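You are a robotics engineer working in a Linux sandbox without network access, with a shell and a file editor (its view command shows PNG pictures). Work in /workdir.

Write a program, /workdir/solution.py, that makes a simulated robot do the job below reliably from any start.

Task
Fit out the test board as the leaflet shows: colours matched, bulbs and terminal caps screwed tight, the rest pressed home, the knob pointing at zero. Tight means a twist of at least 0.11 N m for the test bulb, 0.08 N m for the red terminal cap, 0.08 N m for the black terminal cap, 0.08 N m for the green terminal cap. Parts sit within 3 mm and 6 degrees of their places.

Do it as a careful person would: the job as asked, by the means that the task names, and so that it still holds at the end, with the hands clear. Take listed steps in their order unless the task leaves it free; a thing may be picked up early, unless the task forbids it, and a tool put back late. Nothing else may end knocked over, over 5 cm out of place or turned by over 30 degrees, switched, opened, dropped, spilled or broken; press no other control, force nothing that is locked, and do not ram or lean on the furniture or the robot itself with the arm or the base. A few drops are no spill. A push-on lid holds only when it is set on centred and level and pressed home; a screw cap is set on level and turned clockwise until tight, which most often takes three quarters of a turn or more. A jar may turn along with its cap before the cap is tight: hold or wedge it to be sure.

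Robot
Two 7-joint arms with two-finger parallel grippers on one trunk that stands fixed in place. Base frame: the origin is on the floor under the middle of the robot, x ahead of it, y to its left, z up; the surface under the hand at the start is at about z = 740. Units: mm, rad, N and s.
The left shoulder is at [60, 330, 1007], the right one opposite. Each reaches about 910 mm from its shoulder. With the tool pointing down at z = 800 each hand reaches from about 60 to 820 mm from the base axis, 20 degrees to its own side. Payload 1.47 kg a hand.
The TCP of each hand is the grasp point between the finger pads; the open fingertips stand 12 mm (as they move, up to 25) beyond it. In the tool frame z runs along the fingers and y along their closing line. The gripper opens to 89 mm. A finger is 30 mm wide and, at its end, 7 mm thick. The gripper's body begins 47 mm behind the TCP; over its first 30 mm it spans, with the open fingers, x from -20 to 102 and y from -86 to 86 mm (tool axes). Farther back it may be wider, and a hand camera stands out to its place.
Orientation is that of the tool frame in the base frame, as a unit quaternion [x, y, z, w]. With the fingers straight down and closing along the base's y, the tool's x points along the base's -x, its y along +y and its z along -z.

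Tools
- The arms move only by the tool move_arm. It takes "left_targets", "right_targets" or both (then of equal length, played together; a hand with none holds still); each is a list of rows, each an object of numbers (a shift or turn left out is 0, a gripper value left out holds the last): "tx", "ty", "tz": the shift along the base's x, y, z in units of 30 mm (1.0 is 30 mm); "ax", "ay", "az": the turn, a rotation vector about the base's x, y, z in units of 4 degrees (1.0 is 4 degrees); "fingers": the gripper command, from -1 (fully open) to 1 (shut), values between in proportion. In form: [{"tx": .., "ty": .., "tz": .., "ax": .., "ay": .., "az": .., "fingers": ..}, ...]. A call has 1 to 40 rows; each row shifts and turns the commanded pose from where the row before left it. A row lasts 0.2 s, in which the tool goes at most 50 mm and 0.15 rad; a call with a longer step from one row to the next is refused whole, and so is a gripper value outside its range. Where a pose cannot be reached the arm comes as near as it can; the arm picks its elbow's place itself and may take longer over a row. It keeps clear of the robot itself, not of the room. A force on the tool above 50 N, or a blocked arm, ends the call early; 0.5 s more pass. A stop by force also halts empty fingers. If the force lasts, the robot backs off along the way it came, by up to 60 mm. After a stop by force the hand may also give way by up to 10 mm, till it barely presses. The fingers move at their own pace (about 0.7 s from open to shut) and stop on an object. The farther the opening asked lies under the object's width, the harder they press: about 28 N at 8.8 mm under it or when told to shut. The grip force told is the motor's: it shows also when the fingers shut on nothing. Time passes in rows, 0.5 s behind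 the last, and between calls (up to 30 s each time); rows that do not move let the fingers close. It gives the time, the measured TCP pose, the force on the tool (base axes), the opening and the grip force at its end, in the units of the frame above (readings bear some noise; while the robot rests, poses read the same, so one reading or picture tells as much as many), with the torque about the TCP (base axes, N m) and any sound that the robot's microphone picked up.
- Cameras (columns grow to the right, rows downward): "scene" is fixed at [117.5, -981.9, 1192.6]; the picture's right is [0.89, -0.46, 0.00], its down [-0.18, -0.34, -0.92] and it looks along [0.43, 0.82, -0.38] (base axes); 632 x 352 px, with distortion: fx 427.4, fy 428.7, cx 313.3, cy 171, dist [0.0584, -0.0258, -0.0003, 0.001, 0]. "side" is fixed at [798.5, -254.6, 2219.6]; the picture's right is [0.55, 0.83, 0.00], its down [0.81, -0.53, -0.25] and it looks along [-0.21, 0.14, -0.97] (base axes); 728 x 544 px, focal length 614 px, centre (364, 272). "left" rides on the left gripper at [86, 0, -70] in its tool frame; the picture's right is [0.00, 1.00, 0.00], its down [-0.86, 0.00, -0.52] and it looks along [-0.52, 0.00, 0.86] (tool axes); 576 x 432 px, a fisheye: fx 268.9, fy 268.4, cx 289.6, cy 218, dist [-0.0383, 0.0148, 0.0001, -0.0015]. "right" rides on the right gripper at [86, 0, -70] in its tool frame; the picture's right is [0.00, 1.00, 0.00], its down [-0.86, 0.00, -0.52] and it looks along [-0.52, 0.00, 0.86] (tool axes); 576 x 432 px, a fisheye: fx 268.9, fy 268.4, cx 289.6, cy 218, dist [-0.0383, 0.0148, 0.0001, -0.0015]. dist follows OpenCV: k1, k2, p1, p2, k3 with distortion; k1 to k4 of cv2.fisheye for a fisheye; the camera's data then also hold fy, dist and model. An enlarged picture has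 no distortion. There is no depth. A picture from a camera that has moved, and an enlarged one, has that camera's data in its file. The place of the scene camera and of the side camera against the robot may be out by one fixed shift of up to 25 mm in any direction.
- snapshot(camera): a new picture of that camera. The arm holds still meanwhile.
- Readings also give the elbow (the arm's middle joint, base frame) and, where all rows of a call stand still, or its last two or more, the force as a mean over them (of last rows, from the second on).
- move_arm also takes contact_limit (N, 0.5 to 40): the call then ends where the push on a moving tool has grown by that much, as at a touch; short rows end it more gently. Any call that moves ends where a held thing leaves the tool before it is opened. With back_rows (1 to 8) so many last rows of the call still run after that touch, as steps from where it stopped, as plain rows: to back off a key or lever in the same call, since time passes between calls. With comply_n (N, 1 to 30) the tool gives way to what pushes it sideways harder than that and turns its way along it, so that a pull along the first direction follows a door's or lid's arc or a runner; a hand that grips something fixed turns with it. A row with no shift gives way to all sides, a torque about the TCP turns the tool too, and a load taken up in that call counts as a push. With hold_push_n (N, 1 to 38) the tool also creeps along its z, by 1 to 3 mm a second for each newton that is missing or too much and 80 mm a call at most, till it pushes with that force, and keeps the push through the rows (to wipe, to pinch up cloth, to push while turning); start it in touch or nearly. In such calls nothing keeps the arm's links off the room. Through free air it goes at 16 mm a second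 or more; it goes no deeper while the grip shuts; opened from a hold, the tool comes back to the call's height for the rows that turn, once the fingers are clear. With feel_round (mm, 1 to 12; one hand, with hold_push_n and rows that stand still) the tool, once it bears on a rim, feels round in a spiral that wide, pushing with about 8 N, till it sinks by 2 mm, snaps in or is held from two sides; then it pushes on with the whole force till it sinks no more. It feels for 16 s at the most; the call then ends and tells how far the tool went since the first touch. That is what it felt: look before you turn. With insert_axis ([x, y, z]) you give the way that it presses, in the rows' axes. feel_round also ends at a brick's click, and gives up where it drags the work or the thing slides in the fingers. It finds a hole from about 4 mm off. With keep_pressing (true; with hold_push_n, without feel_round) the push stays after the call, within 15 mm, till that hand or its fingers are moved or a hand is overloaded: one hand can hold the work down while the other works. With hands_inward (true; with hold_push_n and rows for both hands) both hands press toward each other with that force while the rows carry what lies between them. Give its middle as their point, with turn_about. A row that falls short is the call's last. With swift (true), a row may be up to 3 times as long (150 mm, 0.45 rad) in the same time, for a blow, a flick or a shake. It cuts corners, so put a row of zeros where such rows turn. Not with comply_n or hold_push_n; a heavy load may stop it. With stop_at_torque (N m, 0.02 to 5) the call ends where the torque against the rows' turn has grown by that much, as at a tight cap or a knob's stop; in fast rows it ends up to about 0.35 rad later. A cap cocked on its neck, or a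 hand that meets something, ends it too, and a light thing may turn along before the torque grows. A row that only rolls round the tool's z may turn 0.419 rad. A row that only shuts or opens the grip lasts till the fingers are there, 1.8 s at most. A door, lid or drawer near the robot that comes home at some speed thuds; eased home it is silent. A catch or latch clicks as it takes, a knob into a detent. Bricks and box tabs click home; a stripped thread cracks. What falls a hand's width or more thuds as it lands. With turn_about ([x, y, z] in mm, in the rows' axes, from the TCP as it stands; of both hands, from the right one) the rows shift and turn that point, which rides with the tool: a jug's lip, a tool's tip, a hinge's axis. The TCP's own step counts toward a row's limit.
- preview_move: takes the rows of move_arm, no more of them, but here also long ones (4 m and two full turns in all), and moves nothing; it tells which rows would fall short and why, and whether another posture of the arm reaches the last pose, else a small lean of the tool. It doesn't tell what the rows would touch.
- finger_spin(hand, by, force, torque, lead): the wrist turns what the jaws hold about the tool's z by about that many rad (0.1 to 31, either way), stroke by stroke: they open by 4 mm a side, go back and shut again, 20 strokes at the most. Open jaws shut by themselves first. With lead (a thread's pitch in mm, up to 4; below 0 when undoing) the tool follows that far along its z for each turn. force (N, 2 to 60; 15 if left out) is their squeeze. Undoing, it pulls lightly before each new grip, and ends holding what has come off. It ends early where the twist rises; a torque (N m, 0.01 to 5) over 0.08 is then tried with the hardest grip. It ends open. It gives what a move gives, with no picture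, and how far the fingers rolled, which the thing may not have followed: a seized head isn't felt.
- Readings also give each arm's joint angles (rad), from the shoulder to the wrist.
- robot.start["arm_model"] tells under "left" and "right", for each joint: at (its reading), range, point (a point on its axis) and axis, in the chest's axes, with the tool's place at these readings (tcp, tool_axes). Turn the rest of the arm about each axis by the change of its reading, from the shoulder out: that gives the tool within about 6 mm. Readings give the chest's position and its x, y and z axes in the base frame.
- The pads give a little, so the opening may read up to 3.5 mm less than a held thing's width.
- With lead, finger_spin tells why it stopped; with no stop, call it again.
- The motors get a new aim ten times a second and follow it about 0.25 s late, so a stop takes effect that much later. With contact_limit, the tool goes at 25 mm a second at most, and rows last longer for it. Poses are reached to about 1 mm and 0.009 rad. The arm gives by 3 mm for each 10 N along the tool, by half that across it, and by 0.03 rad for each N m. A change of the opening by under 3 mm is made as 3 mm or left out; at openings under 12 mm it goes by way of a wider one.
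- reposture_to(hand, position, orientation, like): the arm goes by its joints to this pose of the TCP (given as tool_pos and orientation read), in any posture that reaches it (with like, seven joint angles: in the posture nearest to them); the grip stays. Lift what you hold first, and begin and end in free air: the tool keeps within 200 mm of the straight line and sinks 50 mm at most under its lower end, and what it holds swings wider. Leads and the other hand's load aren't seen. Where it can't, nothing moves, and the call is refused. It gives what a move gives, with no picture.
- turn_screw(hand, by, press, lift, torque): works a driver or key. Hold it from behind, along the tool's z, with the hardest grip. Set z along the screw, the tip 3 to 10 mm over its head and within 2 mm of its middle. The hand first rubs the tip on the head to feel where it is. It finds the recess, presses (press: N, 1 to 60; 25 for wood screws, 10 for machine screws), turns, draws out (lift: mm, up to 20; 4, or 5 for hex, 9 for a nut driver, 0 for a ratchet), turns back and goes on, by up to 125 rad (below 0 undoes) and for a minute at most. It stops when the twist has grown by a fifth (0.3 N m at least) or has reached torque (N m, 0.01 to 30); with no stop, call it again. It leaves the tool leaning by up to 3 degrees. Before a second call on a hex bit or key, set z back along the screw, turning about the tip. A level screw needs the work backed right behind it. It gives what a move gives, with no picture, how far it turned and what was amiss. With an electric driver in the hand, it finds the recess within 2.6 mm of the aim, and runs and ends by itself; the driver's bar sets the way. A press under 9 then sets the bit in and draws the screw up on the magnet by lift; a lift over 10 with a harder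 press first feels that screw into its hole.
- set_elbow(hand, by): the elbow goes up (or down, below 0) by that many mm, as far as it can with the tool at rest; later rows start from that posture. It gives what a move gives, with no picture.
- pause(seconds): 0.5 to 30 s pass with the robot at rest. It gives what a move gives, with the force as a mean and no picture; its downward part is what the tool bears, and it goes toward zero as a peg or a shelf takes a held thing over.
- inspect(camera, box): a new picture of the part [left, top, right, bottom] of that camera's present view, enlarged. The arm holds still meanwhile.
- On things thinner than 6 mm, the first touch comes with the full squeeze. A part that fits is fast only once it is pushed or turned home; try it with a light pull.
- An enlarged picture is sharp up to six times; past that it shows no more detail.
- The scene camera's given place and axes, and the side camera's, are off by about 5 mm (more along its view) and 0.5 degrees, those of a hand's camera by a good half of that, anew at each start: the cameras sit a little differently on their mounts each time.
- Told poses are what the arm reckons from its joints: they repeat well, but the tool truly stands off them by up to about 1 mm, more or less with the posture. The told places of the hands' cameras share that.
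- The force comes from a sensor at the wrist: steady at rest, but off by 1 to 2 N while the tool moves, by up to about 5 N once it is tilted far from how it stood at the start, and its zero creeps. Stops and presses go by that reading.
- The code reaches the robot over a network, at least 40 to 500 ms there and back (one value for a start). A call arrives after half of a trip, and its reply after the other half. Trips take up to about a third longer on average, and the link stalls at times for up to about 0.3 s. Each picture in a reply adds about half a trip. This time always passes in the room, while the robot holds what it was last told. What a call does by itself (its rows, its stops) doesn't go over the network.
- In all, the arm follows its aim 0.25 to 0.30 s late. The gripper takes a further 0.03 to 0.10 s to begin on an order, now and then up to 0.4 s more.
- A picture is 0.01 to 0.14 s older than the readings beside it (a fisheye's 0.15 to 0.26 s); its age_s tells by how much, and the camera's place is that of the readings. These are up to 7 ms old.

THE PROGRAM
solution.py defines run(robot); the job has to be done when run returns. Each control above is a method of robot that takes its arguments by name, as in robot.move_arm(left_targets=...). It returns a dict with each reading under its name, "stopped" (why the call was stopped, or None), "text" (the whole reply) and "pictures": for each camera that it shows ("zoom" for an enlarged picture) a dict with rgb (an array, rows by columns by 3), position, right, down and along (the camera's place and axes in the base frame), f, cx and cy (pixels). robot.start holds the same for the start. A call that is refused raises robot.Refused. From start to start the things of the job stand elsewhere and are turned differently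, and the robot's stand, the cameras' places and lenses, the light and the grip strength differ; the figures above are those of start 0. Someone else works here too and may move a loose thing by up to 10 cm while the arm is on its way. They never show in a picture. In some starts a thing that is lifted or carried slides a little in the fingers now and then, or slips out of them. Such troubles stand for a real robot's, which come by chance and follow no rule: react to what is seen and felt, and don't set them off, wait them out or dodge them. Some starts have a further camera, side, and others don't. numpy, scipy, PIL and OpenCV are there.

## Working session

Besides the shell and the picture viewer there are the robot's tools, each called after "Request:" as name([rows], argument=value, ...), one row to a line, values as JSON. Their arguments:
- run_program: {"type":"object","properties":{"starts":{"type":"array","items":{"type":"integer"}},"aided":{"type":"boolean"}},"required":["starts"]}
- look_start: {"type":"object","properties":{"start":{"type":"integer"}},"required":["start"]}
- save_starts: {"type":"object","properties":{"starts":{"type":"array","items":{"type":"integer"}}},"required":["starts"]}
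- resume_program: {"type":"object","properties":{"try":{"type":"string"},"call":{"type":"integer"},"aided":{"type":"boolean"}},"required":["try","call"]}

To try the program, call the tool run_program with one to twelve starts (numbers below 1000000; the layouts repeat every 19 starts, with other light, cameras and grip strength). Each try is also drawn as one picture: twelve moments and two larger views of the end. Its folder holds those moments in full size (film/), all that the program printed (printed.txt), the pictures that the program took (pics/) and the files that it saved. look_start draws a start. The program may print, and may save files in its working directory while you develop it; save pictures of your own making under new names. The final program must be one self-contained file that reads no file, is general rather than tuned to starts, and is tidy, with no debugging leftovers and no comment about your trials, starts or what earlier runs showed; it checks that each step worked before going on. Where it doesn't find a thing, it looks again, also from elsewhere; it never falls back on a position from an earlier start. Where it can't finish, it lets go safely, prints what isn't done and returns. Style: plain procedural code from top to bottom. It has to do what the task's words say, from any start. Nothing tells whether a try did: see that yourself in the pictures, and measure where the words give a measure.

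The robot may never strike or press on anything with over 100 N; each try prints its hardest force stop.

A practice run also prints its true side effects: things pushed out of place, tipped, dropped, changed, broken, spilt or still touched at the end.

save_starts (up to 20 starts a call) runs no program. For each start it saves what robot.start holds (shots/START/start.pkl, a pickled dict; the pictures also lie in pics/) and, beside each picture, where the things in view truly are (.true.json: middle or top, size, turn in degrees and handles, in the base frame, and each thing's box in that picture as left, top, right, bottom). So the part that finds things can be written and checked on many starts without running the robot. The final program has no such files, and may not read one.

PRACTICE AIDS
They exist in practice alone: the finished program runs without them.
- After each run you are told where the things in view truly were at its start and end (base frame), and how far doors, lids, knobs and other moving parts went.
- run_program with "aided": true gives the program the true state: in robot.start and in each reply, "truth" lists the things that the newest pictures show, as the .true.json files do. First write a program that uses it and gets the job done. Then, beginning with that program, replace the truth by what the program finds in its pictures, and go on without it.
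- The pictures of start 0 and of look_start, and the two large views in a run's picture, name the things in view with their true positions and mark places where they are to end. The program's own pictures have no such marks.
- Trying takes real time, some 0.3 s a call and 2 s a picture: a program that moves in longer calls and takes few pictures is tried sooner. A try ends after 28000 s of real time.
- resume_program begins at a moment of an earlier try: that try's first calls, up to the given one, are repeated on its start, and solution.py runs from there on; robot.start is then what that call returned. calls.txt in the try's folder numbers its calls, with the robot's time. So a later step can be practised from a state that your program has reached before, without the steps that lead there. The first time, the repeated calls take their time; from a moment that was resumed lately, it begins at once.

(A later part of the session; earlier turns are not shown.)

View /workdir/pics/a.png

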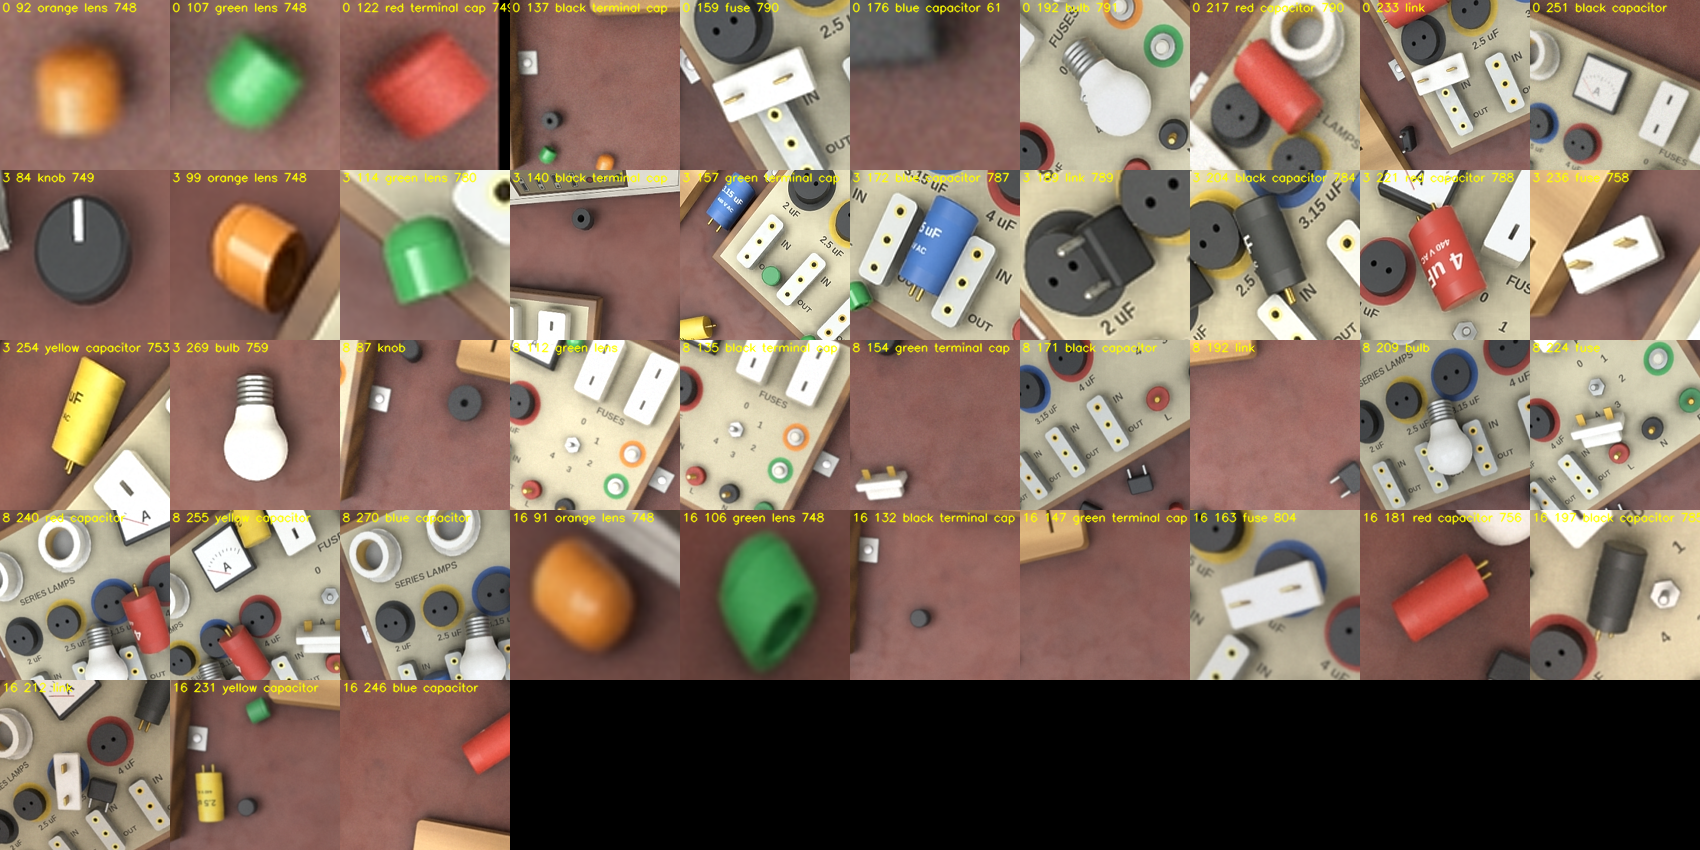

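```bash
cd /workdir; for r in runs/01[4-9]_* runs/02[0-4]_*; do [ -f $r/log.txt ] && awk -v r=$r '/PICK/{n++; last=$0} /slipped out|SLID/{print r, "pick#" n, substr($0,1,110)}' $r/log.txt; done
```

```text
runs/015_start0 pick#3 [191 429]   grip yellow capacitor right 1 fit 1.01 foot moved [ 4.43  0.27 -2.35] turned [-0.39  4.46 -0.04] S
runs/015_start0 pick#7 [364 765]   grip orange lens right 1 fit 1.57 foot moved [-1.83 -0.02  1.77] turned [ 0.08 -0.28 -0.08] SLID
runs/015_start0 pick#7 [380 793]   grip orange lens right 1 fit 0.86 foot moved [-3.35 -0.1  -1.32] turned [-0.06 -1.77  0.03] SLID
runs/015_start0 pick#11 [470 1010]   grip orange lens right 1 fit 1.36 foot moved [-2.22 -0.17  1.24] turned [-0.07  2.6   0.02] SLID
runs/015_start0 pick#11 [494 1067]   grip orange lens right 1 fit 1.69 foot moved [-1.8  -0.17  0.84] turned [-0.15  0.88  0.13] SLID
runs/015_start2 pick#6 [225 434]   grip yellow capacitor right 1 fit 0.98 foot moved [ 4.61  0.04 -0.31] turned [0.01 5.32 0.  ] SLID
runs/015_start2 pick#6 [248 483]   grip yellow capacitor right 1 fit 0.94 foot moved [ 2.64 -0.24 -1.87] turned [ 0.39  3.08 -0.07] S
runs/015_start2 pick#6 [254 491]   grip yellow capacitor right 2 fit 1.05 foot moved [2.82 0.51 0.45] turned [-0.56  4.21  0.37] SLID
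runs/015_start2 pick#6 [271 533]   grip yellow capacitor right 1 fit 0.75 foot moved [ 2.07 -0.05 -1.06] turned [ 0.14  2.51 -0.08] S
runs/015_start2 pick#6 [277 541]   grip yellow capacitor right 2 fit 1.12 foot moved [ 1.87 -0.02 -0.03] turned [0.1  3.17 1.62] SLID
runs/015_start2 pick#7 [324 633]   grip yellow capacitor right 1 fit 1.01 foot moved [ 4.09  0.13 -1.13] turned [-0.18  4.1  -0.17] S
runs/015_start2 pick#7 [350 687]   grip yellow capacitor right 1 fit 0.98 foot moved [ 4.55 -0.03 -1.83] turned [ 0.46  4.91 -0.14] S
runs/015_start2 pick#7 [375 739]   grip yellow capacitor right 1 fit 0.85 foot moved [ 2.98 -0.24 -1.32] turned [ 0.26  3.6  -0.16] S
runs/015_start2 pick#7 [381 748]   grip yellow capacitor right 2 fit 1.02 foot moved [ 2.16  0.18 -0.15] turned [0.14 3.68 0.92] SLID
runs/015_start2 pick#8 [426 838]   grip yellow capacitor right 1 fit 0.93 foot moved [ 2.26  0.   -1.73] turned [0.02 2.56 0.09] SLID
runs/015_start2 pick#8 [433 848]   grip yellow capacitor right 2 fit 1.06 foot moved [2.31 1.28 1.4 ] turned [-1.72  4.65 -1.94] SLID
runs/015_start2 pick#8 [451 891]   grip yellow capacitor right 1 fit 0.96 foot moved [ 3.43 -1.69 -0.97] turned [ 1.46  3.05 -0.28] S
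runs/015_start2 pick#8 [474 940]   grip yellow capacitor right 1 fit 0.78 foot moved [ 2.62  0.04 -1.43] turned [ 0.21  3.3  -0.12] S
runs/015_start2 pick#8 [480 948]   grip yellow capacitor right 2 fit 1.08 foot moved [ 2.79  0.01 -0.15] turned [-0.45  4.03 -0.8 ] S
runs/015_start2 pick#13 [681 1284]   grip green lens left 1 fit 1.23 foot moved [ 11.     0.24 -13.37] turned [-0.06  6.4   0.09] SLID
runs/015_start5 pick#4 [227 398]   grip yellow capacitor right 1 fit 1.01 foot moved [ 2.75 -0.15 -1.35] turned [ 0.03  3.19 -0.04] S
runs/015_start5 pick#4 [233 405]   grip yellow capacitor right 2 fit 0.86 foot moved [4.63 0.56 1.75] turned [-0.7   8.07 -0.13] SLID
runs/015_start5 pick#7 [362 605]   grip knob right 1 fit 1.12 foot moved [-0.03  0.43  2.97] turned [-0.1  -1.23 -0.01] SLID
runs/015_start5 pick#9 [441 716]   grip green lens right 1 fit 1.41 foot moved [-2.36  0.65  1.35] turned [ 0.02 -0.35 -0.18] SLID
runs/015_start5 pick#9 [456 735]   grip green lens right 1 fit 1.19 foot moved [-4.53 -0.32  1.75] turned [-0.03 -2.47  0.05] SLID
runs/016_start20 pick#5 [175 339]   grip bulb left 1 fit 0.81 foot moved [-0.63  0.32  2.87] turned [-0.11 -1.1   0.01] SLID
runs/016_start23 pick#5 [207 375]   grip bulb left 1 fit 0.63 foot moved [-2.    0.35  0.49] turned [-0.27 -1.63 -0.08] SLID
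runs/016_start23 pick#6 [225 481]   grip bulb left 1 fit 0.72 foot moved [-0.87 -0.11  1.86] turned [ 0.03 -0.61 -0.05] SLID
runs/016_start23 pick#6 [229 490]   grip bulb left 1 fit 0.76 foot moved [-6.27  4.01  9.31] turned [ -2.21 -10.69   0.66] SLID
runs/016_start23 pick#17 [615 1252]   grip link left 2 fit 0.88 foot moved [ 1.89  0.52 -0.49] turned [-0.22  0.37 -0.06] SLID
runs/016_start25 pick#5 [218 468]   grip bulb right 1 fit 0.62 foot moved [-2.18  0.04  0.21] turned [-0.14 -1.94 -0.04] SLID
runs/016_start26 pick#5 [191 490]   grip bulb left 1 fit 0.75 foot moved [-1.81  0.39  3.4 ] turned [-0.13 -2.55  0.17] SLID
runs/016_start26 pick#5 [198 506]   grip bulb left 1 fit 0.82 foot moved [ 1.44 -0.37 -2.19] turned [ 0.12  2.38 -0.16] SLID
runs/016_start26 pick#5 [205 517]   grip bulb left 1 fit 0.81 foot moved [-1.71  0.18  2.64] turned [-0.06 -2.71  0.02] SLID
runs/016_start26 pick#5 [220 544]   grip bulb left 1 fit 0.58 foot moved [-0.98  0.22  1.93] turned [-0.22 -1.88  0.14] SLID
runs/016_start26 pick#17 [728 1537]   grip link left 1 fit 1.34 foot moved [0.12 0.04 6.17] turned [0.12 1.1  0.05] SLID
runs/016_start28 pick#3 [131 272]   grip fuse right 1 fit 0.96 foot moved [ 0.29 -0.62 -2.7 ] turned [ 2.77 -0.34 -0.51] SLID
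runs/016_start28 pick#24 [606 1405] SETBACK the link slipped out of the fingers
runs/016_start29 pick#1 [84 172]   grip fuse right 2 fit 0.79 foot moved [ 1.4   0.77 -1.62] turned [-0.03  1.27  0.19] SLID
runs/016_start29 pick#5 [198 460]   grip bulb left 1 fit 0.95 foot moved [-6.04  2.3  13.19] turned [ -1.15 -12.65   1.94] SLID
runs/016_start29 pick#6 [221 508]   grip bulb right 1 fit 0.82 foot moved [-1.54  1.95  0.38] turned [-0.61 -1.    0.2 ] SLID
runs/016_start29 pick#9 [325 789]   grip blue capacitor left 2 fit 0.77 foot moved [ 0.69  0.04 -3.14] turned [-2.31  1.55 -0.96] SLID
runs/016_start29 pick#17 [516 1134]   grip link right 2 fit 0.85 foot moved [ 1.6   0.11 -2.81] turned [ 0.15  0.85 -0.08] SLID
runs/016_start29 pick#19 [587 1258]   grip link left 1 fit 0.84 foot moved [-2.8   0.01  2.7 ] turned [ 0.   -1.7  -0.08] SLID
runs/016_start29 pick#20 [616 1307] SETBACK the knob slipped out of the fingers
runs/016_start29 pick#24 [724 1505]   grip red terminal cap left 1 fit 1.07 foot moved [-0.59  0.09 -2.49] turned [-0.01 -3.78 -0.02] S
runs/016_start29 pick#25 [737 1531]   grip red terminal cap left 1 fit 0.92 foot moved [-1.19  0.25  2.23] turned [ 0.11  2.39 -0.04] S
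runs/016_start31 pick#1 [93 205]   grip fuse left 1 fit 0.87 foot moved [-0.32 -2.13  5.18] turned [ 0.97 -0.18  0.18] SLID
runs/016_start31 pick#2 [164 353]   grip fuse left 2 fit 1.00 foot moved [-2.39  0.42  0.53] turned [-0.26 -3.01  0.14] SLID
runs/016_start31 pick#2 [226 488]   grip fuse left 2 fit 1.00 foot moved [-1.28 -0.44  2.5 ] turned [ 0.45 -1.05  0.04] SLID
runs/016_start31 pick#3 [250 540]   grip fuse left 2 fit 0.83 foot moved [ 1.67 -0.16 -2.53] turned [ 0.15  1.36 -0.05] SLID
runs/016_start31 pick#3 [302 656]   grip fuse right 1 fit 1.28 foot moved [-0.36  1.1  -4.77] turned [ 0.46 -0.19 -0.18] SLID
runs/016_start31 pick#4 [357 769]   grip fuse left 2 fit 0.83 foot moved [ 1.55 -0.27 -2.78] turned [-0.06  3.56  0.24] SLID
runs/016_start31 pick#4 [383 828]   grip fuse right 1 fit 1.13 foot moved [-4.09  0.38 -2.95] turned [ 0.55 -6.23 -0.36] SLID
runs/016_start31 pick#4 [409 883]   grip fuse right 1 fit 0.94 foot moved [-3.12  0.54 -4.26] turned [ 0.47 -5.9   0.08] SLID
runs/016_start31 pick#4 [415 892]   grip fuse right 2 fit 1.10 foot moved [ 2.44 -0.76  4.07] turned [ 0.1   4.48 -0.02] SLID
runs/016_start31 pick#5 [444 950]   grip bulb left 1 fit 1.02 foot moved [ 0.18 -0.96  7.62] turned [ 0.49  0.58 -0.22] SLID
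runs/016_start31 pick#5 [457 972]   grip bulb left 1 fit 1.20 foot moved [1.32 0.96 5.52] turned [-0.6   6.42 -0.49] SLID
runs/016_start31 pick#6 [470 1002] SETBACK the bulb slipped out of the fingers
runs/016_start31 pick#7 [488 1036]   grip bulb right 2 fit 0.86 foot moved [-3.39 -0.62 10.78] turned [ -0.24 -11.04   1.21] SLID
runs/016_start31 pick#7 [496 1053]   grip bulb left 1 fit 0.64 foot moved [ 5.93 -0.73 -0.78] turned [ 0.36  5.65 -0.04] SLID
runs/016_start31 pick#7 [504 1066]   grip bulb left 1 fit 0.61 foot moved [-1.8  -0.13  1.37] turned [ 0.12 -1.8   0.02] SLID
runs/016_start31 pick#8 [519 1168]   grip bulb left 1 fit 0.98 foot moved [-0.19  2.86  0.67] turned [-0.76  0.05 -2.71] SLID
runs/016_start31 pick#9 [534 1208] SETBACK the bulb slipped out of the fingers
runs/016_start31 pick#10 [552 1242]   grip bulb right 2 fit 0.71 foot moved [ 1.6  -1.42  3.23] turned [ 0.14 -0.31  0.52] SLID
runs/016_start31 pick#10 [558 1255]   grip bulb left 2 fit 0.70 foot moved [ 1.19 -0.44 -2.12] turned [ 0.24  0.02 -0.05] SLID
runs/016_start31 pick#15 [855 1935]   grip blue capacitor left 2 fit 0.91 foot moved [ 2.1  -0.32 -1.55] turned [0.04 0.56 0.32] SLID
runs/016_start31 pick#18 [941 2112]   grip link left 2 fit 0.94 foot moved [ 2.79 -0.53 -1.19] turned [ 0.14 -1.61 -0.36] SLID
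runs/016_start31 pick#23 [1094 2432]   grip link left 1 fit 0.80 foot moved [-0.12 -2.   -0.16] turned [0.81 0.27 0.17] SLID
runs/016_start31 pick#25 [1180 2597]   grip knob right 1 fit 0.90 foot moved [-0.53  0.3   5.17] turned [ 0.05 -0.3  -0.07] SLID
runs/016_start31 pick#25 [1190 2613]   grip knob right 1 fit 0.98 foot moved [-1.64  0.52  1.65] turned [-0.42 -0.89 -0.2 ] SLID
runs/016_start31 pick#28 [1297 2806]   grip red terminal cap right 1 fit 0.98 foot moved [-1.73  0.66  1.4 ] turned [-0.15  0.52 -0.08]
runs/016_start33 pick#8 [267 566]   grip bulb right 1 fit 0.62 foot moved [-2.55  0.29  0.39] turned [ 0.05 -2.19  0.09] SLID
runs/016_start33 pick#12 [565 1120]   grip red capacitor left 1 fit 0.77 foot moved [-14.78  -0.33  -7.54] turned [  0.63 -17.05   0.34
runs/022_start45 pick#1 [82 148]   grip fuse right 2 fit 0.80 foot moved [ 1.97  0.26 -1.87] turned [0.07 1.67 0.34] SLID
runs/022_start45 pick#3 [137 244]   grip fuse left 2 fit 0.71 foot moved [ 1.97  0.14 -2.21] turned [ 0.3  -0.78 -0.34] SLID
runs/022_start45 pick#4 [173 312]   grip bulb left 1 fit 0.95 foot moved [-1.61 -1.    0.92] turned [ 0.98 -1.64  0.19] SLID
runs/022_start45 pick#5 [198 425]   grip bulb left 1 fit 0.79 foot moved [-3.37 -0.06  5.98] turned [ 0.07 -5.16  0.04] SLID
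runs/022_start45 pick#5 [202 434]   grip bulb left 1 fit 0.86 foot moved [ 2.    0.01 -2.57] turned [-0.1   2.48 -0.08] SLID
runs/022_start45 pick#6 [235 488]   grip bulb left 1 fit 0.68 foot moved [-1.96  0.14  0.78] turned [-0.09 -1.82 -0.04] SLID
runs/022_start45 pick#11 [364 786]   grip blue capacitor right 2 fit 0.84 foot moved [ 1.62  0.47 -1.7 ] turned [2.13 0.81 0.14] SLID
runs/022_start45 pick#14 [456 958]   grip link right 2 fit 0.90 foot moved [ 2.05  0.22 -1.08] turned [ 0.06 -0.23  0.27] SLID
runs/022_start45 pick#15 [496 1018]   grip link left 2 fit 0.78 foot moved [ 2.89 -0.25 -1.03] turned [-0.13 -2.54 -0.24] SLID
runs/022_start45 pick#16 [539 1088]   grip link left 2 fit 0.78 foot moved [ 2.3  -0.29 -0.07] turned [-0.06 -3.01 -0.05] SLID
runs/022_start45 pick#16 [557 1132]   grip link right 1 fit 0.52 foot moved [-6.26  0.5   7.16] turned [ -0.46 -11.5    0.05] SLID
runs/022_start45 pick#16 [563 1140]   grip link right 2 fit 0.83 foot moved [ 7.38  0.3  -7.27] turned [-0.25 14.59 -0.03] SLID
runs/022_start45 pick#18 [617 1230]   grip link right 2 fit 0.94 foot moved [ 1.95  0.2  -0.99] turned [ 0.04 -0.18  0.35] SLID
runs/022_start47 pick#24 [817 1639]   grip black terminal cap right 1 fit 0.94 foot moved [-1.96 -0.06  2.14] turned [-0.45  0.36 -0.04
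runs/022_start50 pick#3 [136 250]   grip fuse left 2 fit 0.86 foot moved [ 1.34  0.17 -1.75] turned [ 0.1   0.75 -0.04] SLID
runs/022_start50 pick#5 [209 374]   grip bulb left 1 fit 0.52 foot moved [-1.97 -0.15  0.52] turned [ 0.3  -1.62  0.13] SLID
runs/022_start50 pick#7 [262 542]   grip bulb left 1 fit 0.64 foot moved [-2.3   0.11  0.9 ] turned [ 0.18 -1.93  0.08] SLID
runs/022_start52 pick#2 [91 168]   grip black capacitor left 2 fit 0.40 foot moved [-15.91   0.17  -1.44] turned [ -0.27 -27.82  -0.23
runs/022_start52 pick#2 [99 181]   grip black capacitor left 2 fit 0.35 foot moved [-17.9   -0.33  -3.05] turned [  0.33 -11.89   0.12
runs/022_start52 pick#2 [105 192] SETBACK the black capacitor slipped out of the fingers
runs/022_start52 pick#4 [198 352]   grip fuse right 1 fit 1.35 foot moved [-1.17  0.37  3.58] turned [-0.38 -1.88 -0.03] SLID
runs/022_start52 pick#7 [304 526]   grip bulb right 1 fit 0.64 foot moved [-2.09 -0.08  0.16] turned [-0.04 -1.82 -0.02] SLID
runs/022_start52 pick#13 [650 1220]   grip blue capacitor right 2 fit 1.01 foot moved [ 1.64 -0.21 -1.27] turned [ 0.    5.44 -0.27] SL
runs/022_start52 pick#15 [739 1363]   grip link right 2 fit 0.86 foot moved [ 2.6  -0.16 -1.35] turned [-0.06 -0.26  0.52] SLID
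runs/022_start52 pick#17 [824 1499] SETBACK the link slipped out of the fingers
runs/022_start52 pick#21 [939 1690] SETBACK the knob slipped out of the fingers
runs/022_start52 pick#22 [956 1719]   grip knob right 1 fit 0.68 foot moved [-0.9  -0.06 -4.15] turned [ 0.13 -5.5   0.01] SLID
runs/022_start52 pick#22 [965 1735]   grip knob right 2 fit 0.55 foot moved [ 5.56 -0.04 -4.44] turned [ 0.04 11.41 -0.09] SLID
runs/022_start52 pick#25 [1104 1936]   grip knob right 1 fit 0.65 foot moved [-0.91 -0.12 -4.65] turned [ 0.12 -5.64  0.03] SLID
runs/022_start52 pick#25 [1117 1969]   grip knob right 2 fit 0.57 foot moved [ 5.88 -0.18 -5.23] turned [ 0.09 19.68 -0.27] SLID
runs/022_start55 pick#1 [82 158]   grip fuse left 2 fit 0.81 foot moved [ 0.74  0.28 -1.85] turned [-0.12  0.86  0.05] SLID
runs/022_start55 pick#3 [131 255]   grip fuse left 2 fit 0.79 foot moved [ 1.02  0.56 -2.19] turned [0.03 0.9  0.21] SLID
runs/022_start55 pick#13 [476 995]   grip link left 2 fit 0.87 foot moved [ 1.78 -0.   -1.26] turned [-0.17  0.33  0.38] SLID
runs/022_start55 pick#23 [810 1693]   grip green terminal cap right 1 fit 1.12 foot moved [-1.74  0.13  0.73] turned [-0.09 -6.4  -0.1 
runs/022_start56 pick#5 [185 325]   grip bulb left 1 fit 0.94 foot moved [-4.79 -0.11  0.19] turned [ 0.07 -4.42 -0.  ] SLID
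runs/022_start56 pick#6 [214 444]   grip bulb left 1 fit 0.95 foot moved [-7.14 -0.01 -0.28] turned [ 0.26 -6.58  0.07] SLID
runs/023_start0 pick#4 [176 392]   grip bulb left 2 fit 0.66 foot moved [-2.77  0.24 -0.2 ] turned [ 0.14 -0.82 -0.42] SLID
runs/023_start0 pick#4 [182 406]   grip bulb right 2 fit 0.75 foot moved [-0.72  0.07  2.29] turned [-0.11  1.03  0.03] SLID
runs/023_start0 pick#5 [214 560]   grip bulb left 1 fit 0.82 foot moved [-1.25 -1.49  5.91] turned [ 0.5  -6.12 -1.46] SLID
runs/023_start0 pick#7 [262 664]   grip bulb left 1 fit 0.66 foot moved [-2.55  0.24  1.47] turned [ 0.   -2.12  0.05] SLID
runs/023_start0 pick#11 [400 1026]   grip red capacitor left 1 fit 1.26 foot moved [-0.5  -0.6   3.14] turned [ 0.19  2.8  -0.  ] SLID
runs/023_start11 pick#5 [187 334]   grip bulb left 1 fit 0.69 foot moved [-0.6   1.91  0.88] turned [-0.7   0.08  1.25] SLID
runs/023_start11 pick#12 [319 656]   grip bulb right 1 fit 0.71 foot moved [-0.01  1.99  0.29] turned [-0.48  0.46  1.58] SLID
runs/023_start11 pick#27 [805 1550]   grip orange lens right 1 fit 1.46 foot moved [-0.85 -2.15  0.03] turned [-0.08 -2.37 -0.04] SLID
runs/023_start11 pick#27 [812 1562]   grip orange lens right 1 fit 1.07 foot moved [ 0.91  2.2  -0.04] turned [-0.08  3.09 -0.1 ] SLID
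runs/023_start16 pick#3 [179 332]   grip bulb right 1 fit 0.59 foot moved [-1.68 -0.14  1.11] turned [-0.01 -1.64  0.04] SLID
runs/023_start16 pick#5 [218 492]   grip bulb right 2 fit 0.69 foot moved [-1.09 -0.4   2.22] turned [ 0.07 -0.83  0.69] SLID
runs/023_start3 pick#5 [182 338]   grip bulb left 1 fit 0.62 foot moved [-2.33 -0.4  -1.  ] turned [ 0.19 -2.33  0.16] SLID
runs/023_start3 pick#5 [189 348]   grip bulb left 1 fit 0.51 foot moved [ 2.22 -0.58 -0.22] turned [0.3  2.07 0.11] SLID
runs/023_start3 pick#16 [587 1184]   grip link left 1 fit 0.62 foot moved [-5.97 -0.05 10.24] turned [  0.02 -12.74  -0.14] SLID
runs/023_start3 pick#16 [592 1191]   grip link left 2 fit 0.47 foot moved [-9.8   0.25  0.25] turned [ -0.22 -10.78  -0.02] SLID
runs/023_start3 pick#16 [595 1198]   grip link left 1 fit 0.93 foot moved [-8.66  0.2  -4.19] turned [ -0.37 -15.25  -0.44] SLID
runs/023_start3 pick#21 [943 1804] SETBACK the black terminal cap slipped out of the fingers
runs/023_start3 pick#23 [985 1952]   grip green terminal cap right 1 fit 1.02 foot moved [-1.77  0.09  0.47] turned [ 0.13 -6.25  0.01
runs/023_start3 pick#23 [994 1966]   grip green terminal cap right 1 fit 0.91 foot moved [0.49 0.28 0.19] turned [0.03 8.17 0.02] SLID
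runs/023_start5 pick#3 [154 273]   grip fuse right 1 fit 1.12 foot moved [-2.35 -0.14  0.39] turned [-0.03 -3.06 -0.2 ] SLID
runs/023_start5 pick#5 [195 344]   grip bulb right 2 fit 0.73 foot moved [ 1.1  -0.    2.07] turned [0.02 2.74 0.34] SLID
runs/023_start5 pick#6 [230 473]   grip bulb left 1 fit 0.80 foot moved [-0.48  2.82  0.83] turned [-0.58  0.74  2.79] SLID
runs/023_start5 pick#7 [248 508]   grip bulb left 2 fit 0.71 foot moved [-0.51 -0.13  2.21] turned [-0.24 -0.64 -0.33] SLID
runs/023_start5 pick#7 [257 525]   grip bulb right 1 fit 0.79 foot moved [-0.76 -3.29 -1.37] turned [ 2.39 -0.15 -0.  ] SLID
runs/023_start5 pick#15 [766 1376] SETBACK the link slipped out of the fingers
runs/023_start8 pick#3 [133 241]   grip fuse left 2 fit 0.80 foot moved [ 0.63 -0.09 -2.03] turned [ 0.3   1.23 -0.11] SLID
runs/023_start8 pick#9 [296 670]   grip black capacitor right 2 fit 0.66 foot moved [ 1.31 -0.03 -1.66] turned [-0.09  0.28  0.83] SL
runs/023_start8 pick#10 [331 742]   grip yellow capacitor left 2 fit 0.70 foot moved [ 2.28  0.1  -0.73] turned [-0.19  0.09  0.97] SL
runs/023_start8 pick#12 [421 911]   grip red capacitor right 2 fit 0.85 foot moved [ 2.01  0.87 -0.08] turned [-0.61  1.39  1.89] SLID
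runs/023_start8 pick#12 [424 918]   grip red capacitor right 1 fit 0.82 foot moved [-1.3  -2.05  0.18] turned [ 1.36 -1.22 -0.02] SLID
runs/023_start8 pick#13 [458 968]   grip link right 2 fit 0.80 foot moved [ 1.56  0.09 -1.57] turned [-0.14 -0.39  0.19] SLID
runs/023_start8 pick#14 [504 1037]   grip link right 2 fit 0.93 foot moved [ 2.54  0.17 -1.89] turned [-0.05  0.09  0.16] SLID
runs/023_start8 pick#17 [603 1183]   grip link left 2 fit 0.88 foot moved [ 1.8   0.15 -1.29] turned [-0.16 -0.08  0.05] SLID
runs/023_start8 pick#22 [770 1493]   grip black terminal cap right 1 fit 0.98 foot moved [-1.75  0.29  1.48] turned [-0.18  0.22 -0.27
runs/023_start8 pick#23 [796 1607]   grip green terminal cap left 1 fit 0.96 foot moved [-1.95  0.14  0.05] turned [ 0.25 -7.68 -0.03]
```

```bash
cd /workdir; for a in "016_start28 606" "016_start29 616" "016_start31 470" "016_start31 534" "022_start52 824" "022_start52 939" "023_start3 943" "023_start5 766"; do set -- $a; echo == $1; grep -nE "^\[$2 .*slipped" runs/$1/log.txt | cut -d: -f1 | while read n; do sed -n "$((n-5)),$((n))p" runs/$1/log.txt | cut -c1-230; done; done
```

```text
== 016_start28
[600 1389] PICK link left carry [819.96 227.61 745.88] cost 37.89 z [ 0.32  0.49 -0.81] w 29.00 47.00
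[601 1394] swing left [800.85 197.79 823.02] dq [ 0.29  0.33 -0.23 -0.03 -0.69 -0.3   1.71]
[603 1397]   hover link fit 1.40 1.51 moved [-0.19  0.01 -0.11] [-0.04  0.04 -0.56]
[604 1402]    > move_arm left {'contact_limit': 5} [820.2 229.5 769.7] F [-0.6, 1.0, 0.5] w 46.60 
[606 1405]    > move_arm left {} [820.7 229.4 824.7] F [-0.5, 1.0, 0.5] w 0.00 stopped in row 5 (left hand): the held thing left the tool; the commanded pose is now the measured one
[606 1405] SETBACK the link slipped out of the fingers
== 016_start29
[611 1294]   seated link 1.11 [-0.47  0.09 -0.16] [ 0.23 -0.36  0.37]
[611 1294] PICK knob right carry [ 351.89 -395.03  749.17] cost 27.49 z [-0.1   0.02 -0.99] w 31.96 49.96
[613 1299]   hover knob fit 1.20 1.35 moved [-0.9  -0.2  -0.03] [ 0.02  0.08 -0.06]
[614 1304]    > move_arm right {'contact_limit': 5} [ 352.3 -396.1  768.9] F [0.0, -0.2, -0.9] w 48.80 
[616 1307]    > move_arm right {} [ 352.5 -396.1  820.6] F [-0.3, -0.7, -0.6] w 0.00 stopped in row 5 (right hand): the held thing left the tool; the commanded pose is now the measured one
[616 1307] SETBACK the knob slipped out of the fingers
== 016_start31
[464 988] swing left [ 363.09  542.22 1007.  ] dq [-1.09 -0.09 -0.01 -0.15  0.06  0.19  0.22]
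[465 990] swing right [ 442.59 -146.88  833.45] dq [ 1.11  0.52 -0.01 -0.05 -0.11 -0.3  -0.48]
[467 992]   hover bulb fit 1.12 0.72 moved [ 1.29 -1.86 -0.44] [ 0.31 -0.24 -8.17]
[468 998]    > move_arm right {'contact_limit': 5} [ 440.9 -162.6  770.3] F [0.7, -0.6, 0.6] w 44.10 
[470 1002]    > move_arm right {} [ 440.1 -162.6  821.7] F [0.7, -0.9, 0.3] w 0.00 stopped in row 5 (right hand): the held thing left the tool; the commanded pose is now the measured one
[470 1002] SETBACK the bulb slipped out of the fingers
== 016_start31
[528 1192] swing left [ 363.09  542.22 1007.  ] dq [-1.05 -0.06 -0.02 -0.19  0.    0.24  0.31]
[529 1195] swing right [ 442.59 -146.88  833.45] dq [ 1.11  0.52 -0.01 -0.05 -0.11 -0.31 -0.48]
[531 1198]   hover bulb fit 1.16 0.73 moved [-0.42  0.35 -0.38] [ 0.3  -0.23 -1.49]
[532 1204]    > move_arm right {'contact_limit': 5} [ 436.1 -157.5  770. ] F [1.1, -0.3, 1.1] w 44.80 
[534 1208]    > move_arm right {} [ 436.1 -157.3  815.5] F [0.8, -0.4, 0.6] w 0.00 stopped in row 4 (right hand): the held thing left the tool; the commanded pose is now the measured one
[534 1208] SETBACK the bulb slipped out of the fingers
== 022_start52
[822 1494] PASS link left side
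[822 1494] swing right [ 363.09 -542.22 1007.  ] dq [-1.35 -0.71  0.    0.43  0.    0.28  0.84]
[823 1497] swing left [430.    18.8  924.82] dq [ 1.14  0.12 -0.41 -0.3   1.16  0.1   3.34]
[824 1499]    > reposture_to left {} [411.9 369.2 833.9] F [0.7, -1.5, 1.1] w 0.00 stopped (left hand): the held thing left the tool; the commanded pose is now the measured one
[824 1499] SETBACK the left hand was stopped on its way
[824 1499] SETBACK the link slipped out of the fingers
== 022_start52
[936 1684] SET knob right [ 517.09 -148.32  776.21] cost 0.22
[936 1684] swing left [ 363.09  542.22 1007.  ] dq [-1.43 -0.75  0.02  0.48 -0.02  0.27  0.77]
[938 1688] swing right [ 516.9  -148.15  849.93] dq [ 0.68  0.01 -0.16  0.1   0.04 -0.12  1.01]
[939 1690]    > reposture_to right {} [ 550.7 -250.3  864.1] F [-0.6, 1.3, -1.5] w 0.00 heard: thud | stopped (right hand): the held thing left the tool; the commanded pose is now the measured one
[939 1690] SETBACK the right hand was stopped on its way
[939 1690] SETBACK the knob slipped out of the fingers
== 023_start3
[937 1793] swing left [ 363.09  542.22 1007.  ] dq [-1.05 -0.1   0.01 -0.12  0.06  0.2  -0.26]
[938 1795] swing right [ 568.03 -326.05  834.95] dq [ 0.59  0.66  0.03 -0.22  0.   -0.44 -0.2 ]
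[940 1797]   hover black terminal cap fit 1.04 1.08 moved [-0.37 -0.4   0.04] [ 0.18 -0.23  0.08]
[941 1801]    > move_arm right {'contact_limit': 5} [ 567.6 -327.9  770.5] F [-0.4, 0.9, 0.1] w 37.20 
[943 1804]    > move_arm right {} [ 567.1 -327.8  821.6] F [-0.4, 0.9, 0.0] w 0.00 stopped in row 5 (right hand): the held thing left the tool; the commanded pose is now the measured one
[943 1804] SETBACK the black terminal cap slipped out of the fingers
== 023_start5
[762 1370]    > move_arm right {'contact_limit': 5} [413.2 217.1 766.4] F [1.2, -1.1, -1.5] w 35.90 
[765 1373]   grip link right 1 fit 1.26 foot moved [-0.87  0.11 -1.75] turned [0.38 0.91 0.53] 
[765 1373] PUT link right [366.5  187.67 745.87] z [ 0.  0. -1.]
[766 1376]    > move_arm right {} [364.3 192.6 821.6] F [1.3, -0.9, -1.4] w 0.00 stopped in row 6 (right hand): the held thing left the tool; the commanded pose is now the measured one
[766 1376] SETBACK the right hand was stopped on its way
[766 1376] SETBACK the link slipped out of the fingers
```

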